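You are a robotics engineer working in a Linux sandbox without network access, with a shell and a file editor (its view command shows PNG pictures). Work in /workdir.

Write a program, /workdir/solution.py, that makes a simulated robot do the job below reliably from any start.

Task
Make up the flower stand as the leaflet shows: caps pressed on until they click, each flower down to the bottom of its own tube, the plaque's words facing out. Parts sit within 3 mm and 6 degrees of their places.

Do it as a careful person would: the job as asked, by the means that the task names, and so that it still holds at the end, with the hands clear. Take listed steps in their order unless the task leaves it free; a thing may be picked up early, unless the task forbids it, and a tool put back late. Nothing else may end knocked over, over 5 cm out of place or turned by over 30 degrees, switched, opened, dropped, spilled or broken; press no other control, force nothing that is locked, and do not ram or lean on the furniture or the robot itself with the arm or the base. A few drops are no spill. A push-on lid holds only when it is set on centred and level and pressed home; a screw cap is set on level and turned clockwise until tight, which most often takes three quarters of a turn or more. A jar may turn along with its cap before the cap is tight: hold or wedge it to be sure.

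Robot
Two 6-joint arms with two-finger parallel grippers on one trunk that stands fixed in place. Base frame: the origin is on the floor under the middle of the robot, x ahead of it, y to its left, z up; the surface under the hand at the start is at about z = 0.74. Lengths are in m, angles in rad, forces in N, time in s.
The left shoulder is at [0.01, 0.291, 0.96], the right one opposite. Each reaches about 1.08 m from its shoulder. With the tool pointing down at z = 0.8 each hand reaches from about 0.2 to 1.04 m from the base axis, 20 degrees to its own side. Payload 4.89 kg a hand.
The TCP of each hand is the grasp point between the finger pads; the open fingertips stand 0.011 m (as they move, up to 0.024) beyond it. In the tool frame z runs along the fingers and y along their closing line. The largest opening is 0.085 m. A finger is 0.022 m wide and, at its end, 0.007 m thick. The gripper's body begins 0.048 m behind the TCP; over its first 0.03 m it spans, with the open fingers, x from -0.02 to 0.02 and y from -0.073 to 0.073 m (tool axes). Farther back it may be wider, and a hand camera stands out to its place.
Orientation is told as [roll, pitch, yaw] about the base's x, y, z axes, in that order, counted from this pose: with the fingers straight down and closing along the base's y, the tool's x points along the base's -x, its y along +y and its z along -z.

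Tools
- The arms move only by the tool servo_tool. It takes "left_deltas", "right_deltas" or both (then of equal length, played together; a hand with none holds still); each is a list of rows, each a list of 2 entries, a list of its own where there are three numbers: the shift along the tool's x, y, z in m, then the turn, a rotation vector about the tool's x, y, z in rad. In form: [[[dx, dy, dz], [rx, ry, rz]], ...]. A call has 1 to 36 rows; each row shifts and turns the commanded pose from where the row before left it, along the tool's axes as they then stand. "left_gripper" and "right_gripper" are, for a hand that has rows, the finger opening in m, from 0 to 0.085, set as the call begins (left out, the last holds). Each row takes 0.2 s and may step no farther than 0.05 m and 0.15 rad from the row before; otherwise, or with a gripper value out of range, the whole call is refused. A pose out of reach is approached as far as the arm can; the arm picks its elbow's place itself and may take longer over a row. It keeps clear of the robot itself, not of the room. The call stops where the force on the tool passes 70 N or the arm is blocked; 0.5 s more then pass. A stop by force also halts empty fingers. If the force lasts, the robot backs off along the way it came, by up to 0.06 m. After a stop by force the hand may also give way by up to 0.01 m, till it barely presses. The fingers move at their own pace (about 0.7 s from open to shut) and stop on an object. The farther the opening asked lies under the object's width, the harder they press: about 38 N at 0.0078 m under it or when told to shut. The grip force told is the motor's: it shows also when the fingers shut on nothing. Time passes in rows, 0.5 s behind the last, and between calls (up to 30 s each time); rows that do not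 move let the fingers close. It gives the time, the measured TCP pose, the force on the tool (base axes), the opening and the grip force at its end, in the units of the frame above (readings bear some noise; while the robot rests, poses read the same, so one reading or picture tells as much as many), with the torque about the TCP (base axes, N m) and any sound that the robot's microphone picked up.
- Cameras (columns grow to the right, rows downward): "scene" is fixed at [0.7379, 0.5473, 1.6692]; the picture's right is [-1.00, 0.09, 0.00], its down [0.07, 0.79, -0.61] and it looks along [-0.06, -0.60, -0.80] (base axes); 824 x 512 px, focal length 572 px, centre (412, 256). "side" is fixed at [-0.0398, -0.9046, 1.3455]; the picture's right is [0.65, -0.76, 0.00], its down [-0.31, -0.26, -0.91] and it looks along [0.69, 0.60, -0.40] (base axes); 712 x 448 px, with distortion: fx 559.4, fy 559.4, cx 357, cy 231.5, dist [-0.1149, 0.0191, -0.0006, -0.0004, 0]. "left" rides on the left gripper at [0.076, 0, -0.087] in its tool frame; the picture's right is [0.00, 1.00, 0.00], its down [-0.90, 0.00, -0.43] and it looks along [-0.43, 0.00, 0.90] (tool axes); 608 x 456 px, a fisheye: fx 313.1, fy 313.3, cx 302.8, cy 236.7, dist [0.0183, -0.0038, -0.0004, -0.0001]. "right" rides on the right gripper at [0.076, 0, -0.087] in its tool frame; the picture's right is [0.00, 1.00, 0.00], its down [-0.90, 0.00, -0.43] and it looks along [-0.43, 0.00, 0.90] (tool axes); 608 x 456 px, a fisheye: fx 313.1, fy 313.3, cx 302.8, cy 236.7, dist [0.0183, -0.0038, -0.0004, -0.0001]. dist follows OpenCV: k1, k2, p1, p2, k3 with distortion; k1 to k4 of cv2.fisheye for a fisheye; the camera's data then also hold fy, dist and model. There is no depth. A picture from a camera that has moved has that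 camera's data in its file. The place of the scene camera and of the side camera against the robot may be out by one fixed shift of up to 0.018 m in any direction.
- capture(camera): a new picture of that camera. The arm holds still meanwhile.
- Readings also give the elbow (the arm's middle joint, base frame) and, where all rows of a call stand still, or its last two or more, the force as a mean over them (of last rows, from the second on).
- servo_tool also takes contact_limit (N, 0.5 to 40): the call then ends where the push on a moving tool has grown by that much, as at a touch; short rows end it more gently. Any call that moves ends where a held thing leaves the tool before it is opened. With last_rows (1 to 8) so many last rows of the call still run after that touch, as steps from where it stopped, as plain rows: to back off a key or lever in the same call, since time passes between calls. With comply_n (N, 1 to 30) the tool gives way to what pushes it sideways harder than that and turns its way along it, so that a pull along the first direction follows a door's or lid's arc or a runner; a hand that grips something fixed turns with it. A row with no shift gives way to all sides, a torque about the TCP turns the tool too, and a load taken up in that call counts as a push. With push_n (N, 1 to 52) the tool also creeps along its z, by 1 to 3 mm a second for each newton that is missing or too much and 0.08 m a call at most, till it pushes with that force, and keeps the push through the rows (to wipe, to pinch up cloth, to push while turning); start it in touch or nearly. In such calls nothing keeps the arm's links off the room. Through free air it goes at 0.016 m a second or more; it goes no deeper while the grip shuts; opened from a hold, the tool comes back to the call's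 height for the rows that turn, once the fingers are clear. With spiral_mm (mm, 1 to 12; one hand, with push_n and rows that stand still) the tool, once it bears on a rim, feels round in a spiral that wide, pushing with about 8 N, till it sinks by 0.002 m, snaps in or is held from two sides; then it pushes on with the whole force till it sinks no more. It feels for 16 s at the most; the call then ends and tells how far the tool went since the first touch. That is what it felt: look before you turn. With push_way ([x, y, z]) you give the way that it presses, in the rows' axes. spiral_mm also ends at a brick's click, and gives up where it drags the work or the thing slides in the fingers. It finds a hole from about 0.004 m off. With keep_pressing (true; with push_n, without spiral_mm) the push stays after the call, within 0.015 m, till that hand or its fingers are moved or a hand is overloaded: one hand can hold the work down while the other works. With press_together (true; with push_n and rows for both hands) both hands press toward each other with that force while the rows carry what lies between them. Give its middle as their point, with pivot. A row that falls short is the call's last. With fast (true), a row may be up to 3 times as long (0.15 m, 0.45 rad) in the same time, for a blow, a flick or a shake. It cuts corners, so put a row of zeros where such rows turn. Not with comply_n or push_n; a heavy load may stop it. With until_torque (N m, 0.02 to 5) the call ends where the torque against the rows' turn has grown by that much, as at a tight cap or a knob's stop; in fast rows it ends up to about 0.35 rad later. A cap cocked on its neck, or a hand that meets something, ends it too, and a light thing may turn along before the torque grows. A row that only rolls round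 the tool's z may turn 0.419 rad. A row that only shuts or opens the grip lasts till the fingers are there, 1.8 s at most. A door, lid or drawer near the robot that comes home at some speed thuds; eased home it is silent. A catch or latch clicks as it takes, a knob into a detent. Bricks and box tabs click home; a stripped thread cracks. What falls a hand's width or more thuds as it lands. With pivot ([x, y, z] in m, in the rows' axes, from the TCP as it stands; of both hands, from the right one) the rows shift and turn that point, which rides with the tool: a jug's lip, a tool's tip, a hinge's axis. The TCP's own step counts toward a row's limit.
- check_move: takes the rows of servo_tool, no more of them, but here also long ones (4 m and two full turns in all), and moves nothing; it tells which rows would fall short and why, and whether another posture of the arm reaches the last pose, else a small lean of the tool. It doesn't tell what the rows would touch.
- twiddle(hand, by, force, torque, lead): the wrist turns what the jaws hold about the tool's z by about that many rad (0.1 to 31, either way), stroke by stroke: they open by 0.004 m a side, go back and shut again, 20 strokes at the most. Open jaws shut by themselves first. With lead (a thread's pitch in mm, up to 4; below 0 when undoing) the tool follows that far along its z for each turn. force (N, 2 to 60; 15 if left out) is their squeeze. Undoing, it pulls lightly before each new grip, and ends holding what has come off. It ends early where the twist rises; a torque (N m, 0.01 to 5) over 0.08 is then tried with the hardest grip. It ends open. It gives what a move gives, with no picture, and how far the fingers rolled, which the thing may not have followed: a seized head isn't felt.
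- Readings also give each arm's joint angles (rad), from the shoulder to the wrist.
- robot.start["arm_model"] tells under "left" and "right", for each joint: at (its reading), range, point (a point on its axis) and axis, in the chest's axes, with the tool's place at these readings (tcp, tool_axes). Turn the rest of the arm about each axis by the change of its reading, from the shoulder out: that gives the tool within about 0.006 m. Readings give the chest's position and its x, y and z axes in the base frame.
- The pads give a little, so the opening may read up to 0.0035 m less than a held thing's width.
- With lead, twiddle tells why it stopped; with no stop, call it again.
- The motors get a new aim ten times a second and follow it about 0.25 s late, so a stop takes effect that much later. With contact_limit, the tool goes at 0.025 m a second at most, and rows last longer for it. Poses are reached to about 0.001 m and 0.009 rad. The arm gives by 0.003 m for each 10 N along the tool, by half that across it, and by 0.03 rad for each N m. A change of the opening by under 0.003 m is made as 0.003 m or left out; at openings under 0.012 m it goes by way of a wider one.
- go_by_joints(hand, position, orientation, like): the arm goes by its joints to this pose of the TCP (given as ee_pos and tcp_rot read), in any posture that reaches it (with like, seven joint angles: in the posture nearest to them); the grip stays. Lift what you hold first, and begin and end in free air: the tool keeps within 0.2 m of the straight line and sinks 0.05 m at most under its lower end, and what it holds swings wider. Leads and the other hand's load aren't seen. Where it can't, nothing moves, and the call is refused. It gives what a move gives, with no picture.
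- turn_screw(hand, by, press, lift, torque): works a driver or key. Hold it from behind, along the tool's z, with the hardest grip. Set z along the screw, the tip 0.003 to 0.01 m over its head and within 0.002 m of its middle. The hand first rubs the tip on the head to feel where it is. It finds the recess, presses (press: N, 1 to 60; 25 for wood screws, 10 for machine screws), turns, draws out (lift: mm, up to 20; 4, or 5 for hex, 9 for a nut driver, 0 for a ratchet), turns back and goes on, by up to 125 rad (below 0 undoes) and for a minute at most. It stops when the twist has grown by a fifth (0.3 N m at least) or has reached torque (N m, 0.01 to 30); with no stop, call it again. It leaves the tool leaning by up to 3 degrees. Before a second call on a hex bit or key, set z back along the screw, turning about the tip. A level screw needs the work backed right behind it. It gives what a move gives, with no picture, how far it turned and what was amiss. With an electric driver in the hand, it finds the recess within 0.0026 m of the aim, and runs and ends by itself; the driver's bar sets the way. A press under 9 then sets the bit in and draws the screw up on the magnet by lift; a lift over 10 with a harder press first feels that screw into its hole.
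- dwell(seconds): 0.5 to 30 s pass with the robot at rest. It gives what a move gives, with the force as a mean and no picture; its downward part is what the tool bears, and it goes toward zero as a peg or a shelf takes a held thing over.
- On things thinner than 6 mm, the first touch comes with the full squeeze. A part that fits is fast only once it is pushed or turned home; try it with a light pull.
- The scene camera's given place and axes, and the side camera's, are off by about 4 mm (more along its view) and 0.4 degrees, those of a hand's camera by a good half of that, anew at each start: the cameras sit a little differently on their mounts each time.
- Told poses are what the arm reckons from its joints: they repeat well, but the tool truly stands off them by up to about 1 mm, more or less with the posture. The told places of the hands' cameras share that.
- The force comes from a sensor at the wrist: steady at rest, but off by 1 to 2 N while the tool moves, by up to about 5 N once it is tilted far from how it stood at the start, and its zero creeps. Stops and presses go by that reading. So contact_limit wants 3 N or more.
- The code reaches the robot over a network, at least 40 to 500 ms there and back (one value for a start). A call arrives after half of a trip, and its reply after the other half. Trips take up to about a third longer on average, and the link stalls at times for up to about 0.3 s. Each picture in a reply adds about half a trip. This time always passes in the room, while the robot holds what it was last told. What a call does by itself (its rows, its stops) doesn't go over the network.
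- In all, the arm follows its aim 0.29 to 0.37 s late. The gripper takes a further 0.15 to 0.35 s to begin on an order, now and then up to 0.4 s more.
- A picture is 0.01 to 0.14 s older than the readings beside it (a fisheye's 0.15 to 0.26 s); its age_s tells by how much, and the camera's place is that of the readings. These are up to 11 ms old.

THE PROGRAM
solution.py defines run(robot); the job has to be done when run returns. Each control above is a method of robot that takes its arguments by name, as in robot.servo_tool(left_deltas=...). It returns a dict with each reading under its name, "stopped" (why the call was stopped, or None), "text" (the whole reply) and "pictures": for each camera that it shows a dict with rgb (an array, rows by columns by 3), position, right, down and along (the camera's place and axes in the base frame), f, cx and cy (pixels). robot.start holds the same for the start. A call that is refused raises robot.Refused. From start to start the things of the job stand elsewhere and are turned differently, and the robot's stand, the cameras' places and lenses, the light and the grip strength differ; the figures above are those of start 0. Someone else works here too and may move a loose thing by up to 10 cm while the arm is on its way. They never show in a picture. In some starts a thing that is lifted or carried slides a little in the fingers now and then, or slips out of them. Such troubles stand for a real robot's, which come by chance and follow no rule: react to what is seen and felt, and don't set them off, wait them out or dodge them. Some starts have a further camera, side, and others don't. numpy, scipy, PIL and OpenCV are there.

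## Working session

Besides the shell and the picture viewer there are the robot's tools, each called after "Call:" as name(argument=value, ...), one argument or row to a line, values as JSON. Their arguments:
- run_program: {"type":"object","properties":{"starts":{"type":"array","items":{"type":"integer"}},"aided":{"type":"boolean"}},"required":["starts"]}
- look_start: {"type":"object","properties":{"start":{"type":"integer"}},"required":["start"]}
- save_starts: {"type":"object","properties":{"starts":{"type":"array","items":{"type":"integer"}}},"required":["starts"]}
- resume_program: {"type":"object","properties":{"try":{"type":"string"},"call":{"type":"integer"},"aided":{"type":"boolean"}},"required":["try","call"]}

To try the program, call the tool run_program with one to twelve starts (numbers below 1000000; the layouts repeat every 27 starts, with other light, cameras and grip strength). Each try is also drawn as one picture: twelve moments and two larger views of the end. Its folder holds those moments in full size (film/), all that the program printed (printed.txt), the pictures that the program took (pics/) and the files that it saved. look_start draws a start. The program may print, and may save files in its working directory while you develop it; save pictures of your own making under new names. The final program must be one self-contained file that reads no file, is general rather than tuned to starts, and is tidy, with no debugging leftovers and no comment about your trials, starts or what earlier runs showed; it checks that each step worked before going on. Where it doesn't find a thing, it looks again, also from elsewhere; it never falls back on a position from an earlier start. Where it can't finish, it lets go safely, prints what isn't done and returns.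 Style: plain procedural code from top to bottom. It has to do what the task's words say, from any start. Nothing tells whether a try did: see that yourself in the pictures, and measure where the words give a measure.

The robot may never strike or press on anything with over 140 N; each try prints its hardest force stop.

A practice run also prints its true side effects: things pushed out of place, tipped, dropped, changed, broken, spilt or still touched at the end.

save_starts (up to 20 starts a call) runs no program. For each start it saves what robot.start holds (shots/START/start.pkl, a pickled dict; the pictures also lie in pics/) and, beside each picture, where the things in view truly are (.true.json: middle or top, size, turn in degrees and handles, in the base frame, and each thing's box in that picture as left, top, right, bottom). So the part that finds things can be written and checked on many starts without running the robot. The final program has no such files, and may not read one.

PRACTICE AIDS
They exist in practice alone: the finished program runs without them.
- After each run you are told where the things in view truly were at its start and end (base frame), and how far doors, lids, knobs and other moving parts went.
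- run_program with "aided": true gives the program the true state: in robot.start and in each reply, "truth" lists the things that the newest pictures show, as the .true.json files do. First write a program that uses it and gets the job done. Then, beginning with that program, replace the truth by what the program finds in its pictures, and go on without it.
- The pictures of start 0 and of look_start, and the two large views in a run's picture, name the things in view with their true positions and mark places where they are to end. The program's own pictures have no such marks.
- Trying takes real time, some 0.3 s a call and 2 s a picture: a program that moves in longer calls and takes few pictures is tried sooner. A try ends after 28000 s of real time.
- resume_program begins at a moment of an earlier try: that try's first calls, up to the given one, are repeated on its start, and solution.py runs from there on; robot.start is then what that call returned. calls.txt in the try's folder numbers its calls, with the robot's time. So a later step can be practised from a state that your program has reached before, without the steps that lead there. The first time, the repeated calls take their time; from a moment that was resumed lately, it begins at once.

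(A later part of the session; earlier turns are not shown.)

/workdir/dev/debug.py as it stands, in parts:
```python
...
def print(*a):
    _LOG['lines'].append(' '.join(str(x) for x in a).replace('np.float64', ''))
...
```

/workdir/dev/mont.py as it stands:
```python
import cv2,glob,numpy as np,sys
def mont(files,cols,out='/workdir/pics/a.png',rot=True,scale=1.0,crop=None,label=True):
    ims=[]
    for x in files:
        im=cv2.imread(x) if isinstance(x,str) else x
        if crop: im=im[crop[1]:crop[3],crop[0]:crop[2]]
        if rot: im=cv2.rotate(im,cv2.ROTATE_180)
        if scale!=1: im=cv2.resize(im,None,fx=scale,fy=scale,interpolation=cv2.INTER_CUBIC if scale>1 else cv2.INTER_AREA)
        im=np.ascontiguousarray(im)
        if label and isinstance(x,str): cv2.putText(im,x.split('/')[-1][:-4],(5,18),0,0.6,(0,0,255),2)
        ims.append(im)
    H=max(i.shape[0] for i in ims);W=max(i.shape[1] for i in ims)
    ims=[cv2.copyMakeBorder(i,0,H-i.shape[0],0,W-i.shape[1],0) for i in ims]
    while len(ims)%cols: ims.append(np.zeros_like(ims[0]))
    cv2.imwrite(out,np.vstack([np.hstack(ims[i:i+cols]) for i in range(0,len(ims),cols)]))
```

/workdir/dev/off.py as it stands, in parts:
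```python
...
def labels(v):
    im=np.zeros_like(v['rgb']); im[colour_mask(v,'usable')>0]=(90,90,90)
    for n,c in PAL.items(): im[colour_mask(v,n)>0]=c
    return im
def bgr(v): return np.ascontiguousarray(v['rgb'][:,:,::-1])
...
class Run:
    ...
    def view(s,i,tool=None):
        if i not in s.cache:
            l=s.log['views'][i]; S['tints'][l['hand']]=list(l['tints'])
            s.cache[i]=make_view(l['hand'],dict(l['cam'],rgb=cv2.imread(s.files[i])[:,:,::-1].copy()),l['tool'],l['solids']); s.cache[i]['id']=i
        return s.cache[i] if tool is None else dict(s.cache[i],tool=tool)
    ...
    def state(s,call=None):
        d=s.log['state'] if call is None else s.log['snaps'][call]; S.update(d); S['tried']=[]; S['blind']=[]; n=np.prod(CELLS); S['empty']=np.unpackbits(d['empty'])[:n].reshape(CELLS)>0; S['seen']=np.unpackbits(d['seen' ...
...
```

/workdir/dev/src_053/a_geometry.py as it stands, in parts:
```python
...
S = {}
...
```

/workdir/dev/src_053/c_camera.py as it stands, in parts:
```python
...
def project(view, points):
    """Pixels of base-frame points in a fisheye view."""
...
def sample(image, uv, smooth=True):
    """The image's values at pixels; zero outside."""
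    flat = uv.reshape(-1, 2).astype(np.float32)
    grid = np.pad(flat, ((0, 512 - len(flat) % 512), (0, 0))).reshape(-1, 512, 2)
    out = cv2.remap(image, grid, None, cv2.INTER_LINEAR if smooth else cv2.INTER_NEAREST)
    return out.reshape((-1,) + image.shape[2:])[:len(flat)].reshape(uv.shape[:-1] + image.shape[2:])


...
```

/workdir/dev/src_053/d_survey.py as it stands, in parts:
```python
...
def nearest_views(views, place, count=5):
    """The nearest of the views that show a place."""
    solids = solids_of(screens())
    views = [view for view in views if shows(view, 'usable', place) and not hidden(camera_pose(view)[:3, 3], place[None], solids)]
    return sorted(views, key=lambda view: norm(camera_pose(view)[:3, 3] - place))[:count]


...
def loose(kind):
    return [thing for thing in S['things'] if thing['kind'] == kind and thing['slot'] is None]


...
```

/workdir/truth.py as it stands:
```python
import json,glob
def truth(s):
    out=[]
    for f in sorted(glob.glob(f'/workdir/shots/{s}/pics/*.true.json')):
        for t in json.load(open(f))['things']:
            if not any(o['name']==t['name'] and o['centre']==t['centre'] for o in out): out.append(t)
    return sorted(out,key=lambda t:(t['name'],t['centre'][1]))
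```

Call:
run_program(
  starts=[217,218,226,231,234,232,221,225,229,219,223,227],
)

```text
start 217: the program ran to its end; ended at 1421 s after 726 calls; force stops 0; side effects: none; picture: runs/053_start217/film.png
truly, at the start (base frame, m): slate stand base middle [0.62, -0.053, 0.752], turned -87.0 degrees; stand post middle [0.693, 0.451, 0.78], turned -114.0 degrees; stand post middle [0.351, 0.169, 0.78], turned 3.0 degrees; top rail middle [0.509, 0.01, 0.746], turned -96.0 degrees; water tube middle [0.744, 0.383, 0.805], turned -87.0 degrees; short rose middle [0.469, -0.274, 0.752], turned 167.0 degrees; water tube middle [0.747, 0.323, 0.805], turned -87.0 degrees; short daisy middle [0.849, -0.434, 0.754], turned 180.0 degrees; water tube middle [0.751, 0.263, 0.805], turned -87.0 degrees; short gerbera middle [0.682, -0.548, 0.755], turned -24.0 degrees; water tube middle [0.754, 0.204, 0.805], turned -87.0 degrees; short carnation middle [0.617, -0.471, 0.754], turned 177.0 degrees; gift plaque middle [0.595, -0.29, 0.772], turned -83.0 degrees; tube cap middle [0.664, 0.36, 0.747], turned 157.0 degrees; tube cap middle [0.526, 0.214, 0.747], turned -156.0 degrees; tube cap middle [0.429, 0.064, 0.747], turned 3.0 degrees
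truly, at the end (base frame, m): slate stand base middle [0.62, -0.053, 0.752], turned -87.0 degrees; stand post middle [0.621, 0.084, 0.79], turned -87.0 degrees; stand post middle [0.635, -0.19, 0.79], turned -87.0 degrees; top rail middle [0.628, -0.053, 0.822], turned -87.0 degrees; water tube middle [0.632, -0.145, 0.806], turned -132.0 degrees; short rose middle [0.623, 0.04, 0.845], turned 113.0 degrees; water tube middle [0.629, -0.084, 0.806], turned -79.0 degrees; short daisy middle [0.626, -0.024, 0.851], turned 102.0 degrees; water tube middle [0.626, -0.022, 0.805], turned -84.0 degrees; short gerbera middle [0.629, -0.086, 0.832], turned 6.0 degrees; water tube middle [0.622, 0.04, 0.805], turned -86.0 degrees; short carnation middle [0.633, -0.147, 0.862], turned 170.0 degrees; gift plaque middle [0.59, -0.055, 0.774], turned -87.0 degrees; tube cap middle [0.632, -0.145, 0.861], turned 66.0 degrees; tube cap middle [0.626, -0.022, 0.861], turned -171.0 degrees; tube cap middle [0.622, 0.04, 0.861], turned -3.0 degrees
placed 16 cpu 174 MB 325 |

start 218: the program ran to its end; ended at 1414 s after 760 calls; force stops 0; side effects: none; picture: runs/053_start218/film.png
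truly, at the start (base frame, m): slate stand base middle [0.607, 0.053, 0.752], turned -92.0 degrees; stand post middle [0.502, 0.438, 0.78], turned -102.0 degrees; stand post middle [0.569, 0.26, 0.78], turned -161.0 degrees; top rail middle [0.471, -0.04, 0.746], turned 86.0 degrees; water tube middle [0.739, 0.38, 0.805], turned -84.0 degrees; short rose middle [0.485, -0.211, 0.752], turned -73.0 degrees; water tube middle [0.744, 0.321, 0.805], turned -84.0 degrees; short daisy middle [0.861, -0.454, 0.754], turned -169.0 degrees; water tube middle [0.75, 0.261, 0.805], turned -84.0 degrees; short gerbera middle [0.547, -0.412, 0.755], turned 141.0 degrees; water tube middle [0.756, 0.201, 0.805], turned -84.0 degrees; short carnation middle [0.759, -0.07, 0.754], turned -151.0 degrees; gift plaque middle [0.616, -0.211, 0.772], turned -103.0 degrees; tube cap middle [0.469, 0.362, 0.747], turned -115.0 degrees; tube cap middle [0.51, 0.213, 0.747], turned -31.0 degrees; tube cap middle [0.829, 0.43, 0.747], turned 90.0 degrees
truly, at the end (base frame, m): slate stand base middle [0.607, 0.053, 0.752], turned -92.0 degrees; stand post middle [0.62, 0.19, 0.79], turned -92.0 degrees; stand post middle [0.611, -0.084, 0.79], turned -92.0 degrees; top rail middle [0.616, 0.053, 0.822], turned 88.0 degrees; water tube middle [0.614, 0.023, 0.806], turned -147.0 degrees; short rose middle [0.618, 0.146, 0.845], turned 108.0 degrees; water tube middle [0.612, -0.039, 0.805], turned -119.0 degrees; short daisy middle [0.615, 0.082, 0.851], turned 103.0 degrees; water tube middle [0.616, 0.083, 0.805], turned -70.0 degrees; short gerbera middle [0.615, 0.022, 0.832], turned 100.0 degrees; water tube middle [0.618, 0.146, 0.806], turned -71.0 degrees; short carnation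 middle [0.612, -0.041, 0.862], turned 153.0 degrees; gift plaque middle [0.577, 0.054, 0.774], turned -92.0 degrees; tube cap middle [0.612, -0.039, 0.861], turned -169.0 degrees; tube cap middle [0.616, 0.083, 0.861], turned -16.0 degrees; tube cap middle [0.618, 0.146, 0.861], turned 55.0 degrees
placed 16 cpu 157 MB 331 |

start 226: the program ran to its end; ended at 1264 s after 779 calls; force stops 0; side effects: none; picture: runs/053_start226/film.png
truly, at the start (base frame, m): slate stand base middle [0.683, -0.124, 0.752], turned -91.0 degrees; stand post middle [0.802, -0.002, 0.781], turned 9.0 degrees; stand post middle [0.951, 0.243, 0.78], turned -89.0 degrees; top rail middle [0.49, -0.174, 0.746], turned -134.0 degrees; water tube middle [0.83, 0.289, 0.805], turned -92.0 degrees; short rose middle [0.894, -0.544, 0.752], turned -1.0 degrees; water tube middle [0.828, 0.229, 0.805], turned -92.0 degrees; short daisy middle [0.961, -0.474, 0.754], turned -174.0 degrees; water tube middle [0.825, 0.17, 0.805], turned -92.0 degrees; short gerbera middle [0.798, -0.143, 0.756], turned -143.0 degrees; water tube middle [0.823, 0.11, 0.805], turned -92.0 degrees; short carnation middle [0.691, -0.542, 0.754], turned -22.0 degrees; gift plaque middle [0.598, -0.411, 0.772], turned -52.0 degrees; tube cap middle [0.552, 0.082, 0.747], turned 157.0 degrees; tube cap middle [0.812, -0.062, 0.747], turned -90.0 degrees; tube cap middle [0.664, 0.192, 0.747], turned -180.0 degrees
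truly, at the end (base frame, m): slate stand base middle [0.683, -0.124, 0.752], turned -91.0 degrees; stand post middle [0.694, 0.012, 0.79], turned 89.0 degrees; stand post middle [0.688, -0.262, 0.79], turned -91.0 degrees; top rail middle [0.691, -0.125, 0.822], turned -91.0 degrees; water tube middle [0.692, -0.093, 0.805], turned -78.0 degrees; short rose middle [0.694, -0.031, 0.845], turned 76.0 degrees; water tube middle [0.689, -0.217, 0.805], turned -168.0 degrees; short daisy middle [0.691, -0.095, 0.851], turned 113.0 degrees; water tube middle [0.69, -0.156, 0.805], turned -74.0 degrees; short gerbera middle [0.688, -0.156, 0.833], turned 151.0 degrees; water tube middle [0.693, -0.031, 0.805], turned -79.0 degrees; short carnation middle [0.69, -0.218, 0.862], turned 167.0 degrees; gift plaque middle [0.653, -0.124, 0.774], turned -91.0 degrees; tube cap middle [0.693, -0.031, 0.861], turned 156.0 degrees; tube cap middle [0.689, -0.217, 0.861], turned -145.0 degrees; tube cap middle [0.692, -0.093, 0.861], turned 164.0 degrees
placed 16 cpu 209 MB 331 |

start 231: the program ran to its end; ended at 1296 s after 787 calls; force stops 0; side effects: none; picture: runs/053_start231/film.png
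truly, at the start (base frame, m): slate stand base middle [0.595, -0.096, 0.752], turned -94.0 degrees; stand post middle [0.916, 0.317, 0.78], turned -76.0 degrees; stand post middle [0.595, 0.368, 0.78], turned -150.0 degrees; top rail middle [0.494, -0.014, 0.746], turned -88.0 degrees; water tube middle [0.753, 0.325, 0.805], turned -94.0 degrees; short rose middle [0.852, -0.408, 0.752], turned 155.0 degrees; water tube middle [0.748, 0.266, 0.805], turned -94.0 degrees; short daisy middle [0.755, -0.589, 0.754], turned -121.0 degrees; water tube middle [0.744, 0.206, 0.805], turned -94.0 degrees; short gerbera middle [0.347, -0.225, 0.755], turned 37.0 degrees; water tube middle [0.739, 0.146, 0.805], turned -94.0 degrees; short carnation middle [0.655, -0.564, 0.754], turned -168.0 degrees; gift plaque middle [0.599, -0.336, 0.772], turned -89.0 degrees; tube cap middle [0.639, 0.448, 0.747], turned 9.0 degrees; tube cap middle [0.708, -0.067, 0.747], turned -64.0 degrees; tube cap middle [0.699, 0.423, 0.747], turned 81.0 degrees
truly, at the end (base frame, m): slate stand base middle [0.596, -0.096, 0.752], turned -94.0 degrees; stand post middle [0.595, -0.233, 0.79], turned -94.0 degrees; stand post middle [0.613, 0.04, 0.79], turned -94.0 degrees; top rail middle [0.604, -0.097, 0.822], turned -94.0 degrees; water tube middle [0.609, -0.003, 0.806], turned -157.0 degrees; short rose middle [0.611, -0.003, 0.845], turned 91.0 degrees; water tube middle [0.601, -0.127, 0.805], turned -159.0 degrees; short daisy middle [0.605, -0.067, 0.851], turned 118.0 degrees; water tube middle [0.597, -0.19, 0.806], turned -154.0 degrees; short gerbera middle [0.601, -0.126, 0.832], turned -10.0 degrees; water tube middle [0.605, -0.065, 0.805], turned -83.0 degrees;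 short carnation middle [0.596, -0.191, 0.862], turned 117.0 degrees; gift plaque middle [0.566, -0.094, 0.774], turned -94.0 degrees; tube cap middle [0.605, -0.065, 0.861], turned -3.0 degrees; tube cap middle [0.598, -0.19, 0.861], turned -4.0 degrees; tube cap middle [0.601, -0.127, 0.861], turned 21.0 degrees
placed 16 cpu 181 MB 381 | TROUBLE stopped in row 6 (right hand): the held thing left the tool

start 234: the program ran to its end; ended at 1552 s after 880 calls; force stops 0; side effects: none; picture: runs/053_start234/film.png
truly, at the start (base frame, m): slate stand base middle [0.73, 0.031, 0.752], turned -90.0 degrees; stand post middle [0.737, 0.245, 0.78], turned 95.0 degrees; stand post middle [0.958, 0.409, 0.78], turned -8.0 degrees; top rail middle [0.534, 0.031, 0.746], turned 53.0 degrees; water tube middle [0.838, 0.481, 0.805], turned -84.0 degrees; short rose middle [0.708, -0.386, 0.752], turned -135.0 degrees; water tube middle [0.844, 0.421, 0.805], turned -84.0 degrees; short daisy middle [0.825, -0.473, 0.754], turned 143.0 degrees; water tube middle [0.851, 0.362, 0.805], turned -84.0 degrees; short gerbera middle [0.932, -0.272, 0.755], turned 51.0 degrees; water tube middle [0.858, 0.302, 0.805], turned -84.0 degrees; short carnation middle [0.922, -0.379, 0.754], turned -19.0 degrees; gift plaque middle [0.548, -0.177, 0.772], turned -115.0 degrees; tube cap middle [0.841, 0.169, 0.747], turned 59.0 degrees; tube cap middle [0.665, 0.451, 0.747], turned 79.0 degrees; tube cap middle [0.599, 0.345, 0.747], turned -171.0 degrees
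truly, at the end (base frame, m): slate stand base middle [0.73, 0.031, 0.752], turned -90.0 degrees; stand post middle [0.739, 0.167, 0.79], turned 90.0 degrees; stand post middle [0.737, -0.107, 0.79], turned -90.0 degrees; top rail middle [0.738, 0.03, 0.822], turned 90.0 degrees; water tube middle [0.738, 0.124, 0.805], turned -145.0 degrees; short rose middle [0.738, 0.124, 0.845], turned 109.0 degrees; water tube middle [0.738, -0.001, 0.805], turned -144.0 degrees; short daisy middle [0.736, 0.061, 0.851], turned 99.0 degrees; water tube middle [0.737, -0.062, 0.805], turned -111.0 degrees; short gerbera middle [0.737, -0.001, 0.832], turned 21.0 degrees; water tube middle [0.738, 0.062, 0.805], turned -68.0 degrees; short carnation middle [0.737, -0.064, 0.862], turned 165.0 degrees; gift plaque middle [0.7, 0.031, 0.774], turned -90.0 degrees; tube cap middle [0.737, -0.062, 0.861], turned 58.0 degrees; tube cap middle [0.738, 0.124, 0.861], turned -19.0 degrees; tube cap middle [0.738, -0.001, 0.861], turned 106.0 degrees
placed 16 cpu 210 MB 373 | TROUBLE the post is not where it was seen | TROUBLE stopped in row 7 (left hand): the held thing left the tool

start 232: the program ran to its end; ended at 1748 s after 1087 calls; force stops 0; side effects: none; picture: runs/053_start232/film.png
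truly, at the start (base frame, m): slate stand base middle [0.508, 0.092, 0.752], turned 178.0 degrees; stand post middle [0.617, 0.199, 0.78], turned 112.0 degrees; stand post middle [0.772, 0.471, 0.78], turned 149.0 degrees; top rail middle [0.452, -0.128, 0.746], turned -96.0 degrees; water tube middle [0.719, 0.392, 0.805], turned -85.0 degrees; short rose middle [0.825, -0.341, 0.752], turned 151.0 degrees; water tube middle [0.724, 0.332, 0.805], turned -85.0 degrees; short daisy middle [0.546, -0.408, 0.754], turned -74.0 degrees; water tube middle [0.73, 0.273, 0.805], turned -85.0 degrees; short gerbera middle [0.709, -0.119, 0.755], turned 161.0 degrees; water tube middle [0.735, 0.213, 0.805], turned -85.0 degrees; short carnation middle [0.724, 0.063, 0.754], turned -10.0 degrees; gift plaque middle [0.55, -0.148, 0.772], turned -105.0 degrees; tube cap middle [0.549, 0.241, 0.747], turned -160.0 degrees; tube cap middle [0.552, 0.329, 0.747], turned 5.0 degrees; tube cap middle [0.479, 0.187, 0.747], turned 1.0 degrees
truly, at the end (base frame, m): slate stand base middle [0.508, 0.092, 0.752], turned 178.0 degrees; stand post middle [0.37, 0.088, 0.79], turned -2.0 degrees; stand post middle [0.644, 0.079, 0.79], turned -2.0 degrees; top rail middle [0.508, 0.083, 0.822], turned 178.0 degrees; water tube middle [0.476, 0.085, 0.805], turned -153.0 degrees; short rose middle [0.6, 0.082, 0.845], turned 151.0 degrees; water tube middle [0.414, 0.087, 0.805], turned -157.0 degrees; short daisy middle [0.539, 0.082, 0.851], turned -160.0 degrees; water tube middle [0.539, 0.083, 0.805], turned -71.0 degrees; short gerbera middle [0.478, 0.085, 0.832], turned 33.0 degrees; water tube middle [0.6, 0.081, 0.806], turned -72.0 degrees; short carnation middle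 [0.414, 0.086, 0.862], turned 178.0 degrees; gift plaque middle [0.509, 0.122, 0.774], turned 178.0 degrees; tube cap middle [0.539, 0.083, 0.861], turned -159.0 degrees; tube cap middle [0.6, 0.081, 0.861], turned -17.0 degrees; tube cap middle [0.476, 0.085, 0.861], turned -57.0 degrees
placed 16 cpu 301 MB 426 | TROUBLE stopped in row 10 (left hand): the held thing left the tool | TROUBLE the tube is not where it was seen | TROUBLE the tube is not where it was seen | TROUBLE no loose tube was found | TROUBLE the gerbera is not where it was seen

start 221: the program ran to its end; ended at 1504 s after 863 calls; force stops 0; side effects: none; picture: runs/053_start221/film.png
truly, at the start (base frame, m): slate stand base middle [0.774, -0.077, 0.752], turned -92.0 degrees; stand post middle [0.863, -0.002, 0.78], turned -143.0 degrees; stand post middle [0.717, 0.309, 0.78], turned 74.0 degrees; top rail middle [0.652, -0.007, 0.746], turned 89.0 degrees; water tube middle [0.882, 0.283, 0.805], turned -86.0 degrees; short rose middle [0.595, -0.237, 0.752], turned 102.0 degrees; water tube middle [0.886, 0.223, 0.805], turned -86.0 degrees; short daisy middle [0.936, -0.497, 0.754], turned 6.0 degrees; water tube middle [0.89, 0.163, 0.805], turned -86.0 degrees; short gerbera middle [0.848, -0.077, 0.754], turned 7.0 degrees; water tube middle [0.894, 0.103, 0.805], turned -86.0 degrees; short carnation middle [0.988, -0.108, 0.799], turned 173.0 degrees; gift plaque middle [0.728, -0.376, 0.772], turned -81.0 degrees; tube cap middle [0.72, 0.124, 0.747], turned -137.0 degrees; tube cap middle [0.573, 0.144, 0.747], turned 174.0 degrees; tube cap middle [0.792, 0.308, 0.747], turned 138.0 degrees
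truly, at the end (base frame, m): slate stand base middle [0.774, -0.077, 0.752], turned -92.0 degrees; stand post middle [0.778, -0.214, 0.79], turned -92.0 degrees; stand post middle [0.787, 0.06, 0.79], turned 88.0 degrees; top rail middle [0.783, -0.077, 0.822], turned 88.0 degrees; water tube middle [0.785, 0.015, 0.805], turned -74.0 degrees; short rose middle [0.785, 0.015, 0.845], turned 76.0 degrees; water tube middle [0.783, -0.046, 0.805], turned -73.0 degrees; short daisy middle [0.782, -0.048, 0.851], turned 98.0 degrees; water tube middle [0.78, -0.17, 0.805], turned -57.0 degrees; short gerbera middle [0.78, -0.108, 0.832], turned 62.0 degrees; water tube middle [0.781, -0.109, 0.805], turned -43.0 degrees; short carnation middle [0.782, -0.17, 0.862], turned -100.0 degrees; gift plaque middle [0.744, -0.076, 0.774], turned -92.0 degrees; tube cap middle [0.783, -0.046, 0.861], turned -92.0 degrees; tube cap middle [0.785, 0.015, 0.861], turned 179.0 degrees; tube cap middle [0.78, -0.17, 0.861], turned 152.0 degrees
placed 16 cpu 200 MB 388 |

start 225: the program ran to its end; ended at 1740 s after 930 calls; force stops 0; side effects: none; picture: runs/053_start225/film.png
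truly, at the start (base frame, m): slate stand base middle [0.654, -0.065, 0.752], turned -93.0 degrees; stand post middle [0.488, 0.208, 0.78], turned -39.0 degrees; stand post middle [0.474, 0.13, 0.78], turned 87.0 degrees; top rail middle [0.771, -0.058, 0.746], turned -87.0 degrees; water tube middle [0.794, 0.374, 0.805], turned -95.0 degrees; short rose middle [0.665, -0.463, 0.752], turned 166.0 degrees; water tube middle [0.789, 0.314, 0.805], turned -95.0 degrees; short daisy middle [0.507, -0.271, 0.754], turned -167.0 degrees; water tube middle [0.783, 0.255, 0.805], turned -95.0 degrees; short gerbera middle [0.7, -0.605, 0.755], turned -32.0 degrees; water tube middle [0.778, 0.195, 0.805], turned -95.0 degrees; short carnation middle [0.716, -0.347, 0.755], turned -5.0 degrees; gift plaque middle [0.633, -0.36, 0.772], turned -90.0 degrees; tube cap middle [0.546, -0.02, 0.747], turned -148.0 degrees; tube cap middle [0.38, -0.065, 0.747], turned -22.0 degrees; tube cap middle [0.908, 0.133, 0.747], turned 99.0 degrees
truly, at the end (base frame, m): slate stand base middle [0.654, -0.066, 0.752], turned -93.0 degrees; stand post middle [0.654, -0.203, 0.79], turned 87.0 degrees; stand post middle [0.67, 0.07, 0.79], turned 87.0 degrees; top rail middle [0.662, -0.066, 0.822], turned -93.0 degrees; water tube middle [0.667, 0.027, 0.805], turned -146.0 degrees; short rose middle [0.668, 0.028, 0.845], turned 74.0 degrees; water tube middle [0.664, -0.036, 0.805], turned -158.0 degrees; short daisy middle [0.665, -0.035, 0.851], turned -71.0 degrees; water tube middle [0.66, -0.097, 0.805], turned -159.0 degrees; short gerbera middle [0.659, -0.098, 0.832], turned -29.0 degrees; water tube middle [0.658, -0.159, 0.805], turned -134.0 degrees; short carnation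 middle [0.656, -0.161, 0.862], turned 106.0 degrees; gift plaque middle [0.625, -0.063, 0.774], turned -93.0 degrees; tube cap middle [0.664, -0.036, 0.861], turned -138.0 degrees; tube cap middle [0.667, 0.027, 0.861], turned 6.0 degrees; tube cap middle [0.66, -0.097, 0.861], turned 105.0 degrees
placed 16 cpu 266 MB 374 | TROUBLE stopped in row 10 (right hand): the held thing left the tool | TROUBLE the rail is not where it was seen | TROUBLE stopped in row 6 (right hand): the held thing left the tool

start 229: the program ran to its end; ended at 1525 s after 831 calls; force stops 0; side effects: none; picture: runs/053_start229/film.png
truly, at the start (base frame, m): slate stand base middle [0.643, 0.054, 0.752], turned 88.0 degrees; stand post middle [0.756, 0.134, 0.78], turned -161.0 degrees; stand post middle [0.477, 0.323, 0.78], turned -9.0 degrees; top rail middle [0.431, 0.029, 0.746], turned 61.0 degrees; water tube middle [0.782, 0.447, 0.805], turned -93.0 degrees; short rose middle [0.464, -0.266, 0.752], turned -48.0 degrees; water tube middle [0.779, 0.387, 0.805], turned -93.0 degrees; short daisy middle [0.805, -0.446, 0.754], turned -95.0 degrees; water tube middle [0.777, 0.327, 0.805], turned -93.0 degrees; short gerbera middle [0.619, -0.427, 0.755], turned 134.0 degrees; water tube middle [0.774, 0.268, 0.805], turned -93.0 degrees; short carnation middle [0.817, -0.027, 0.754], turned 176.0 degrees; gift plaque middle [0.669, -0.248, 0.772], turned -54.0 degrees; tube cap middle [0.664, 0.409, 0.747], turned -149.0 degrees; tube cap middle [0.926, 0.325, 0.747], turned -99.0 degrees; tube cap middle [0.841, 0.162, 0.747], turned -155.0 degrees
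truly, at the end (base frame, m): slate stand base middle [0.643, 0.054, 0.752], turned 88.0 degrees; stand post middle [0.63, -0.083, 0.79], turned -92.0 degrees; stand post middle [0.64, 0.191, 0.79], turned -92.0 degrees; top rail middle [0.635, 0.054, 0.822], turned 88.0 degrees; water tube middle [0.631, -0.038, 0.805], turned -154.0 degrees; short rose middle [0.631, -0.037, 0.845], turned 150.0 degrees; water tube middle [0.636, 0.085, 0.805], turned -152.0 degrees; short daisy middle [0.632, 0.022, 0.851], turned 81.0 degrees; water tube middle [0.638, 0.147, 0.805], turned -110.0 degrees; short gerbera middle [0.637, 0.084, 0.832], turned 130.0 degrees; water tube middle [0.634, 0.023, 0.805], turned -139.0 degrees; short carnation middle [0.636, 0.149, 0.862], turned 1.0 degrees; gift plaque middle [0.672, 0.053, 0.774], turned 88.0 degrees; tube cap middle [0.634, 0.023, 0.861], turned -141.0 degrees; tube cap middle [0.636, 0.085, 0.861], turned -137.0 degrees; tube cap middle [0.631, -0.038, 0.861], turned 124.0 degrees
placed 16 cpu 182 MB 381 | TROUBLE the rail is not where it was seen | TROUBLE the cap is not where it was seen

start 219: the program ran to its end; ended at 1346 s after 818 calls; force stops 0; side effects: none; picture: runs/053_start219/film.png
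truly, at the start (base frame, m): slate stand base middle [0.61, -0.057, 0.752], turned -91.0 degrees; stand post middle [0.9, 0.21, 0.78], turned 128.0 degrees; stand post middle [0.461, 0.308, 0.78], turned -32.0 degrees; top rail middle [0.428, -0.222, 0.746], turned 72.0 degrees; water tube middle [0.746, 0.319, 0.805], turned -96.0 degrees; short rose middle [0.578, -0.464, 0.752], turned -100.0 degrees; water tube middle [0.74, 0.259, 0.805], turned -96.0 degrees; short daisy middle [0.858, -0.438, 0.754], turned 2.0 degrees; water tube middle [0.734, 0.199, 0.805], turned -96.0 degrees; short gerbera middle [0.806, -0.381, 0.755], turned 77.0 degrees; water tube middle [0.728, 0.14, 0.805], turned -96.0 degrees; short carnation middle [0.757, -0.163, 0.755], turned 143.0 degrees; gift plaque middle [0.549, -0.336, 0.772], turned -100.0 degrees; tube cap middle [0.773, -0.048, 0.747], turned 85.0 degrees; tube cap middle [0.695, -0.083, 0.747], turned 59.0 degrees; tube cap middle [0.489, -0.011, 0.747], turned -1.0 degrees
truly, at the end (base frame, m): slate stand base middle [0.61, -0.057, 0.752], turned -91.0 degrees; stand post middle [0.616, -0.194, 0.79], turned 89.0 degrees; stand post middle [0.62, 0.08, 0.79], turned -91.0 degrees; top rail middle [0.618, -0.057, 0.822], turned 89.0 degrees; water tube middle [0.619, 0.037, 0.805], turned -141.0 degrees; short rose middle [0.618, 0.037, 0.845], turned -132.0 degrees; water tube middle [0.618, -0.025, 0.805], turned -156.0 degrees; short daisy middle [0.616, -0.026, 0.851], turned 99.0 degrees; water tube middle [0.616, -0.15, 0.805], turned -111.0 degrees; short gerbera middle [0.616, -0.088, 0.832], turned -21.0 degrees; water tube middle [0.617, -0.087, 0.805], turned -82.0 degrees; short carnation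 middle [0.615, -0.152, 0.862], turned 124.0 degrees; gift plaque middle [0.58, -0.056, 0.774], turned -91.0 degrees; tube cap middle [0.617, -0.087, 0.861], turned 78.0 degrees; tube cap middle [0.616, -0.15, 0.861], turned -94.0 degrees; tube cap middle [0.619, 0.037, 0.861], turned -7.0 degrees
placed 16 cpu 192 MB 379 | TROUBLE the cap is not where it was seen

start 223: the program ran to its end; ended at 1774 s after 906 calls; force stops 0; side effects: none; picture: runs/053_start223/film.png
truly, at the start (base frame, m): slate stand base middle [0.61, 0.094, 0.752], turned -83.0 degrees; stand post middle [0.494, 0.479, 0.78], turned -100.0 degrees; stand post middle [0.557, 0.404, 0.78], turned -168.0 degrees; top rail middle [0.477, -0.022, 0.746], turned -84.0 degrees; water tube middle [0.752, 0.497, 0.805], turned -99.0 degrees; short rose middle [0.462, -0.219, 0.752], turned 43.0 degrees; water tube middle [0.742, 0.438, 0.805], turned -99.0 degrees; short daisy middle [0.748, -0.464, 0.754], turned -99.0 degrees; water tube middle [0.733, 0.379, 0.805], turned -99.0 degrees; short gerbera middle [0.867, -0.22, 0.755], turned -121.0 degrees; water tube middle [0.723, 0.32, 0.805], turned -99.0 degrees; short carnation middle [0.726, 0.06, 0.755], turned 0.0 degrees; gift plaque middle [0.598, -0.172, 0.772], turned -95.0 degrees; tube cap middle [0.479, 0.324, 0.747], turned 37.0 degrees; tube cap middle [0.478, 0.408, 0.747], turned -71.0 degrees; tube cap middle [0.852, 0.483, 0.747], turned -156.0 degrees
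truly, at the end (base frame, m): slate stand base middle [0.61, 0.094, 0.752], turned -83.0 degrees; stand post middle [0.601, 0.231, 0.79], turned -83.0 degrees; stand post middle [0.634, -0.041, 0.79], turned 97.0 degrees; top rail middle [0.618, 0.095, 0.822], turned -83.0 degrees; water tube middle [0.606, 0.188, 0.805], turned -138.0 degrees; short rose middle [0.607, 0.188, 0.845], turned 116.0 degrees; water tube middle [0.614, 0.125, 0.805], turned -153.0 degrees; short daisy middle [0.814, -0.586, 0.754], turned 137.0 degrees; water tube middle [0.621, 0.064, 0.805], turned -153.0 degrees; short gerbera middle [0.62, 0.063, 0.832], turned 2.0 degrees; water tube middle [0.628, 0.003, 0.805], turned -122.0 degrees; short carnation middle [0.628, 0.001, 0.862], turned 165.0 degrees; gift plaque middle [0.58, 0.091, 0.774], turned -83.0 degrees; tube cap middle [0.621, 0.064, 0.861], turned 13.0 degrees; tube cap middle [0.628, 0.003, 0.861], turned -107.0 degrees; tube cap middle [0.606, 0.188, 0.861], turned 98.0 degrees
placed 15 cpu 517 MB 385 | TROUBLE the rail is not where it was seen | TROUBLE stopped in row 8 (right hand): the held thing left the tool | TROUBLE no way to take hold of the daisy | TROUBLE no way to take hold of the daisy | TROUBLE no way to take hold of the daisy | TROUBLE no way to take hold of the daisy | TROUBLE no way to take hold of the daisy | TROUBLE no way to take hold of the daisy | Not done: daisy

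start 227: the program ran to its end; ended at 2201 s after 1060 calls; force stops 0; side effects: none; picture: runs/053_start227/film.png
truly, at the start (base frame, m): slate stand base middle [0.743, 0.016, 0.752], turned -91.0 degrees; stand post middle [0.472, 0.104, 0.78], turned -51.0 degrees; stand post middle [0.869, 0.001, 0.78], turned 17.0 degrees; top rail middle [0.628, 0.017, 0.746], turned -90.0 degrees; water tube middle [0.909, 0.414, 0.805], turned -90.0 degrees; short rose middle [1.025, -0.363, 0.752], turned -146.0 degrees; water tube middle [0.909, 0.354, 0.805], turned -90.0 degrees; short daisy middle [0.946, -0.317, 0.836], turned -69.0 degrees; water tube middle [0.908, 0.294, 0.805], turned -90.0 degrees; short gerbera middle [0.73, -0.4, 0.755], turned -70.0 degrees; water tube middle [0.908, 0.234, 0.805], turned -90.0 degrees; short carnation middle [1.106, -0.082, 0.755], turned 139.0 degrees; gift plaque middle [0.764, -0.216, 0.772], turned -94.0 degrees; tube cap middle [0.69, 0.41, 0.747], turned -23.0 degrees; tube cap middle [0.733, 0.465, 0.747], turned 88.0 degrees; tube cap middle [0.746, 0.545, 0.747], turned -35.0 degrees
truly, at the end (base frame, m): slate stand base middle [0.743, 0.016, 0.752], turned -91.0 degrees; stand post middle [0.755, 0.152, 0.79], turned -91.0 degrees; stand post middle [0.748, -0.121, 0.79], turned 89.0 degrees; top rail middle [0.752, 0.015, 0.822], turned -91.0 degrees; water tube middle [0.753, 0.108, 0.806], turned -153.0 degrees; short rose middle [0.754, 0.109, 0.845], turned 135.0 degrees; water tube middle [0.752, 0.046, 0.805], turned -136.0 degrees; short daisy middle [0.75, 0.046, 0.851], turned 79.0 degrees; water tube middle [0.75, -0.016, 0.805], turned -159.0 degrees; short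 gerbera middle [0.749, -0.017, 0.832], turned -27.0 degrees; water tube middle [0.749, -0.077, 0.805], turned -120.0 degrees; short carnation middle [0.747, -0.077, 0.862], turned 59.0 degrees; gift plaque middle [0.714, 0.016, 0.774], turned -91.0 degrees; tube cap middle [0.752, 0.046, 0.861], turned -67.0 degrees; tube cap middle [0.754, 0.108, 0.861], turned 71.0 degrees; tube cap middle [0.75, -0.016, 0.861], turned -80.0 degrees
placed 16 cpu 240 MB 425 | TROUBLE the gerbera is not where it was seen | TROUBLE the rose is not where it was seen
```

```bash
cd /workdir; cp solution.py dev/solution_053.py; grep -v "  base \[" runs/053_start223/log.txt | sed 's/  */ /g' | cut -c1-130 | sed -n '/FILL 14/,$p' | head -70
```

```text
244 FILL 14 daisy call 692 t 1248
245 look daisy [(0.98)] [1.5 0.6]
246 plan right 0.11 [ 0.683 -0.449 0.778] 17 0.029 [0. 0. 1.]
247 there 74 0.9
248 grip 4.8 5.4
249 put down [ 0.367 -0.033 0.782] 7
250 TROUBLE stopped in row 8 (right hand): the held thing left the tool
251 base found 0.96
252 block 0.87
253 missing []
254 FILL 14 daisy call 741 t 1326
255 head -15.8 [ -82. 63. -134.] [9.5 0.2]
256 TROUBLE no way to take hold of the daisy
257 base found 0.95
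258 block 0.86
259 missing []
260 FILL 14 daisy call 763 t 1387
261 head -15.6 [ -81. 60. -112.] [3.1 1.1]
262 TROUBLE no way to take hold of the daisy
263 short 3.5 4 [1.1, 0.3, 1.1]
264 base found 0.96
265 block 0.83
266 missing []
267 FILL 14 daisy call 786 t 1449
268 head -17.4 [-83. 62. 57.] [ 7.8 -0.6]
269 TROUBLE no way to take hold of the daisy
270 base found 0.95
271 block 0.88
272 missing []
273 FILL 14 daisy call 808 t 1510
274 head -17.9 [ -81. 63. -126.] [9.9 0.2]
275 TROUBLE no way to take hold of the daisy
276 short 4.3 4 [-0.8, -0.2, -0.3]
277 short 3.1 4 [1.3, 0.7, 0.4]
278 base found 0.95
279 block 0.87
280 missing []
281 FILL 14 daisy call 832 t 1573
282 head -16.2 [-81. 62. 53.] [ 7.1 -0.1]
283 TROUBLE no way to take hold of the daisy
284 base found 0.95
285 block 0.88
286 missing []
287 FILL 14 daisy call 854 t 1634
288 head -16.0 [-85. 61. 55.] [ 8. -1.3]
289 TROUBLE no way to take hold of the daisy
290 short 3.1 4 [0.8, 0.5, -1.1]
291 FILL 15 carnation call 859 t 1675
292 short 3.6 4 [0.8, -0.5, 1.9]
293 look carnation [(0.9)] [0.6 6.4]
294 plan right 1.5 [0.73 0.017 0.773] 24 0.029 [0. 0. 1.]
295 there 78 0.93
296 grip 4.8 6.0
297 put 65 0
299 mate 0.9 [-0.4, -0.2]
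300 measure 0.85 [-0.8 0.7 1.2] [ 0.7 5.7 -0. ]
302 mate 0.87 [-0.5, -0.2]
303 measure 0.87 [0. 0.2 0.2] [ 0.2 1.2 -0. ]
304 lower True 2.5 [-1.1, 0.5, 0.3] 4.3
305 bloom 1 0.84 -5.0
307 bloom 1 0.86 -6.0
308 Not done: daisy
```

View /workdir/runs/053_start223/film.png

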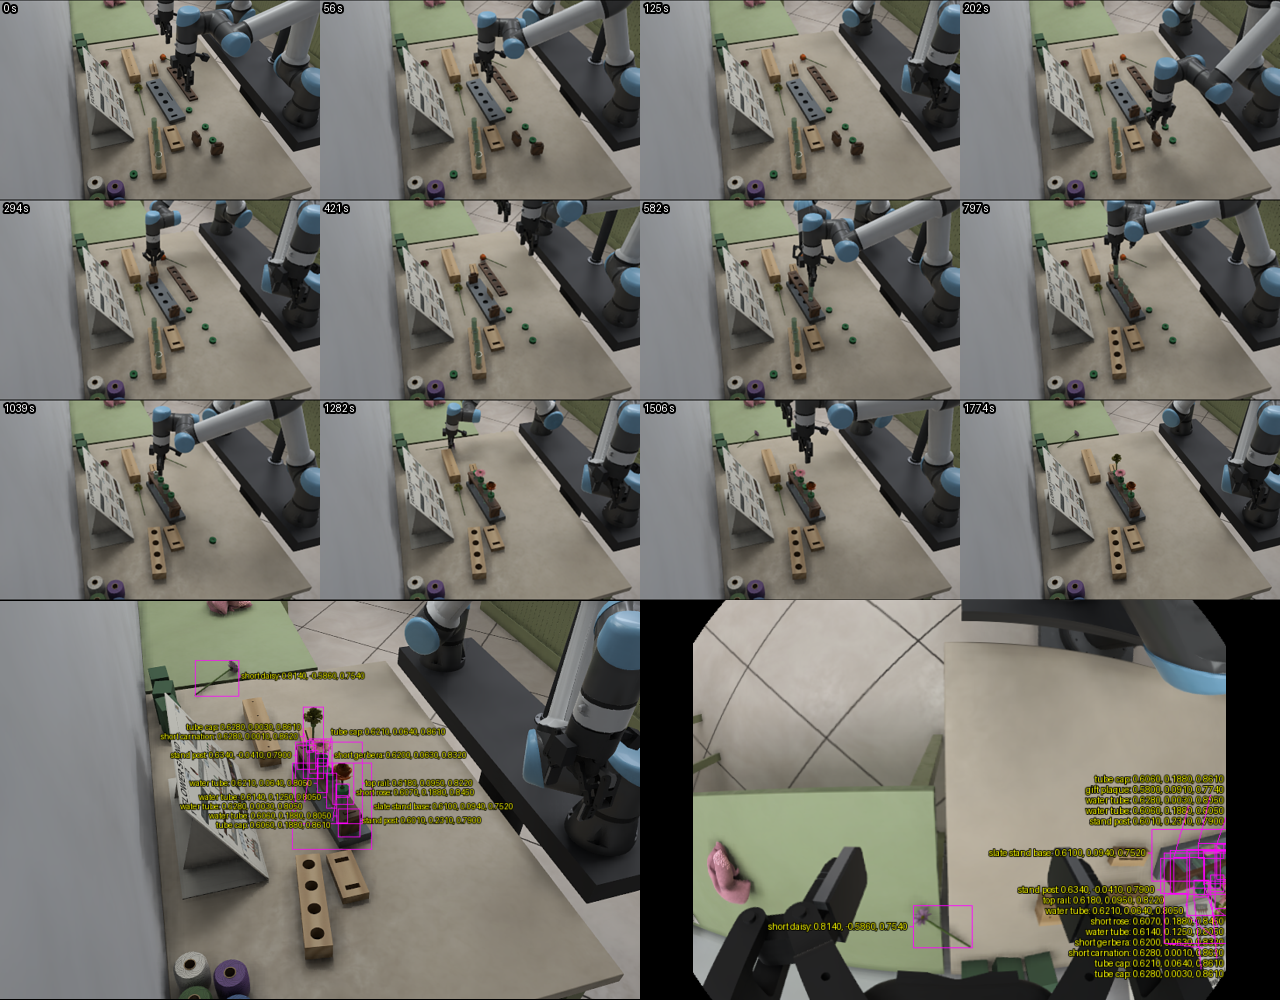

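```bash
cd /workdir; cat > /tmp/p11.py <<'E'
exec(open('/workdir/dev/off.py').read())
R=Run('053_start223'); R.state(741)
V=[R.view(i) for i,v in enumerate(R.log['views']) if v['line']==251]
th=loose('daisy')[0]; print(th['T'])
near=nearest_views(V,th['T'][:3,3],2)
height=np.logical_and.accumulate(~S['empty'] & (S['seen'] > 1), axis=2).sum(2)
hm=cv2.applyColorMap(np.uint8(height*6),cv2.COLORMAP_JET)[::-1,::-1]; hm=cv2.resize(hm,(608,456),interpolation=cv2.INTER_NEAREST)
mont([bgr(near[0]),labels(near[0]),bgr(near[1]),labels(near[1]),hm],2)
v=near[0]; logs=np.log(cv2.GaussianBlur(v['rgb'].astype(np.float32),(0,0),2)+2)-v['table']
for p in ([0.7,-0.7,.74],[0.8,-0.66,.74],[0.6,-0.75,.74]):
    for v in near:
        logs=np.log(cv2.GaussianBlur(v['rgb'].astype(np.float32),(0,0),2)+2)-v['table']
        r,g,b=sample(logs.astype(np.float32),project(v,np.array(p)));print(p,np.degrees(np.arctan2(g-b,r-g)).round(),np.hypot(g-b,r-g).round(3),g.round(2))
E
python /tmp/p11.py
```

```text
[[-0.08  0.62 -0.78  0.89]
 [-0.07 -0.79 -0.61 -0.53]
 [-0.99  0.    0.11  0.74]
 [ 0.    0.    0.    1.  ]]
[0.7, -0.7, 0.74] 140.0 0.175 0.19
[0.7, -0.7, 0.74] 135.0 0.191 0.09
[0.8, -0.66, 0.74] 137.0 0.18 0.1
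[0.8, -0.66, 0.74] 132.0 0.198 0.01
[0.6, -0.75, 0.74] 0.0 0.0 0.0
[0.6, -0.75, 0.74] 137.0 0.18 0.13
```

View /workdir/pics/a.png

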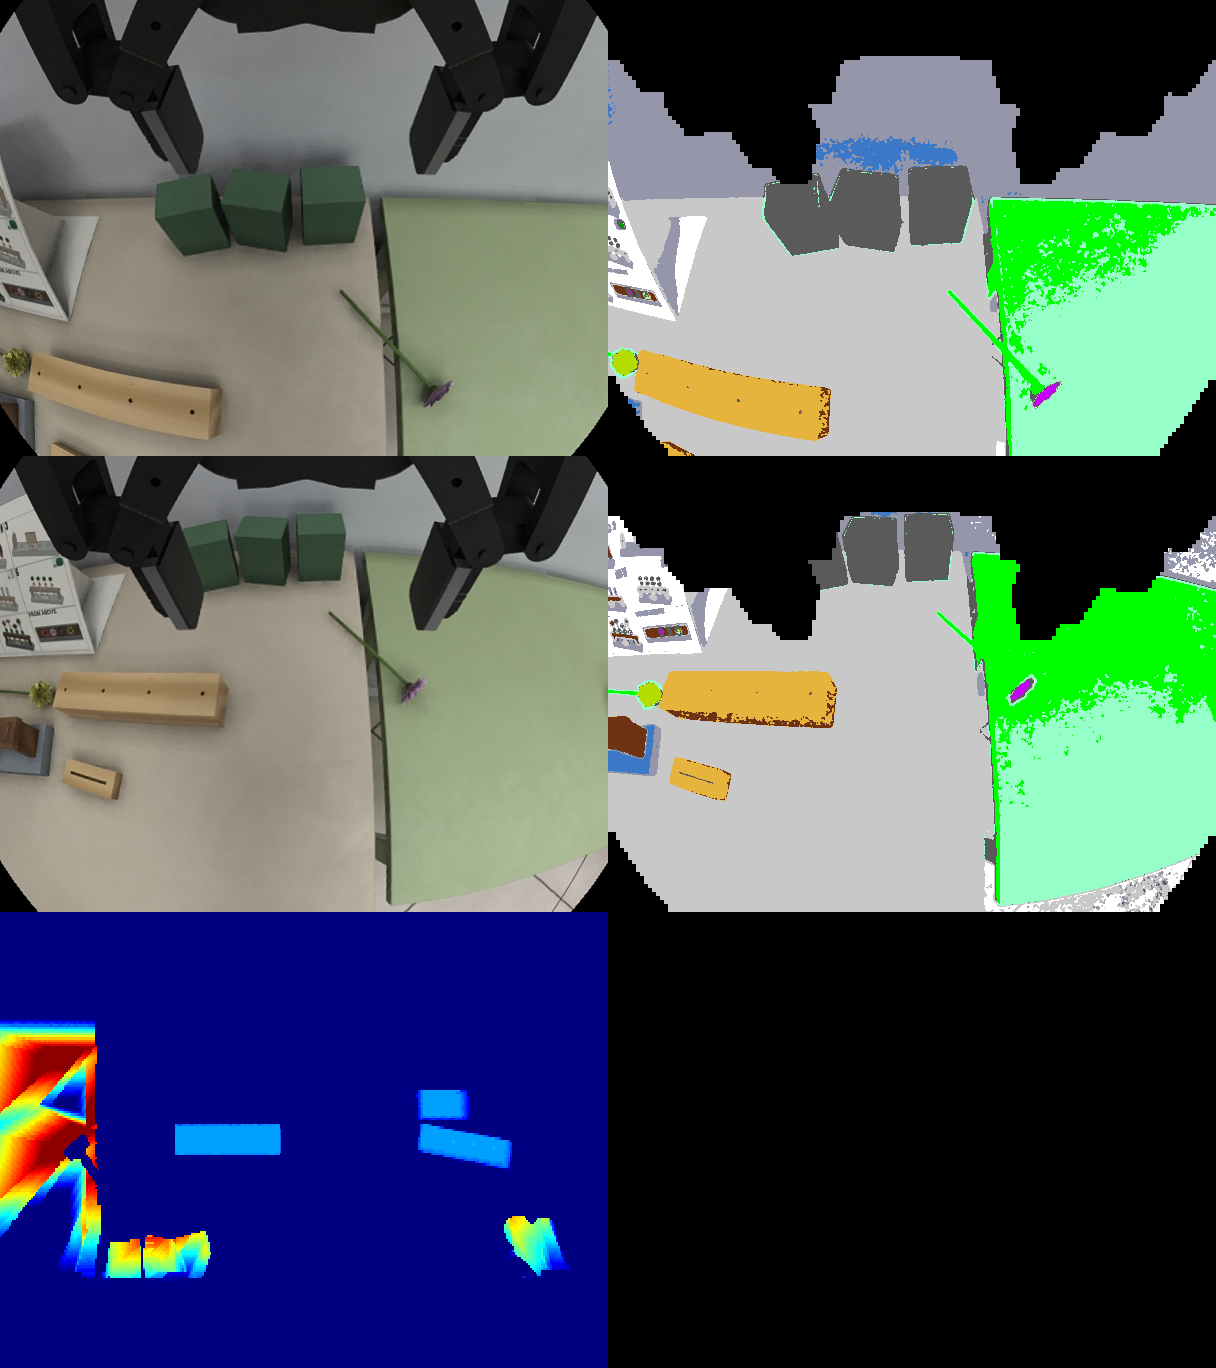

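```bash
cd /workdir; for s in 232; do grep -v "  base \[" runs/053_start$s/log.txt | sed 's/  */ /g' | cut -c1-120 | grep -B7 -A12 TROUBLE | head -120; done
```

```text
123 FILL 7 tube call 343 t 588
124 short 3.4 12 [0.5, -0.6, 0.7]
125 look tube [(0.83)] [ 1.2 12.6]
126 plan left 0.01 [0.723 0.332 0.864] 1 0.049 [0. 0. 1.]
127 there 76 0.9
128 grip 25.7 35.9
129 put 0 0
130 TROUBLE stopped in row 10 (left hand): the held thing left the tool
131 base found 0.85
132 block 0.92
133 missing []
134 FILL 7 tube call 391 t 643
135 look tube [(0.03), (0.13)] [2.7000e+00 3.1137e+03]
136 TROUBLE the tube is not where it was seen
137 base found 0.84
138 block 0.92
139 missing []
140 FILL 7 tube call 422 t 685
141 short 3.1 3 [0.1, 0.3, 0.2]
142 look tube [(0.04), (0.08)] [1.500e+00 3.134e+03]
143 TROUBLE the tube is not where it was seen
144 base found 0.85
145 block 0.9
146 missing ['tube']
147 short 4.0 7 [0.9, -0.5, 0.9]
148 base found 0.91
149 block 0.75
150 missing ['tube']
152 seated [(0.86), (0.47), (0.38)] [-0.5 -0.6 1. ] 0.1
153 FILL 7 tube call 516 t 879
154 TROUBLE no loose tube was found
155 base found 0.83
156 block 0.93
157 missing ['tube']
158 short 3.1 5 [1.0, -2.7, -0.2]
159 base found 0.92
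160 block 0.77
161 missing []
162 FILL 7 tube call 593 t 1014
163 look tube [(0.57), (0.66)] [ 3.7 3136.9]
164 plan left 0.32 [0.563 0.201 0.771] 0 0.049 [0. 0. 1.]
165 there 71 0.83
166 grip 25.2 35.2
--
242 press True [0.3, -0.3, 2.5]
244 seated [(0.91), (0.66), (0.37)] [-0.2 0.1 0.8] 0.8
245 FILL 12 gerbera call 824 t 1358
246 short 3.8 9 [0.3, 0.1, 1.9]
247 look gerbera [(0.89)] [1.3 2.8]
248 plan right 2.92 [ 0.675 -0.119 0.774] 35 0.012 [0. 0. 1.]
249 look gerbera [(0.2)] [ 1.7 59.2]
250 TROUBLE the gerbera is not where it was seen
251 base found 0.86
252 block 0.92
253 missing []
254 FILL 12 gerbera call 875 t 1416
255 look gerbera [(0.84)] [1.2 2.5]
256 plan right 0.71 [ 0.758 -0.099 0.767] 6 0.019 [0. 0. 1.]
257 there 66 0.93
258 grip 4.8 5.2
259 put down [ 0.518 -0.29 0.769] 5
260 look gerbera [(0.95)] [ 0.4 14.3]
261 plan right 2.76 [ 0.429 -0.287 0.777] 18 0.029 [0. 0. 1.]
262 short 3.1 4 [0.1, -0.5, 1.4]
```

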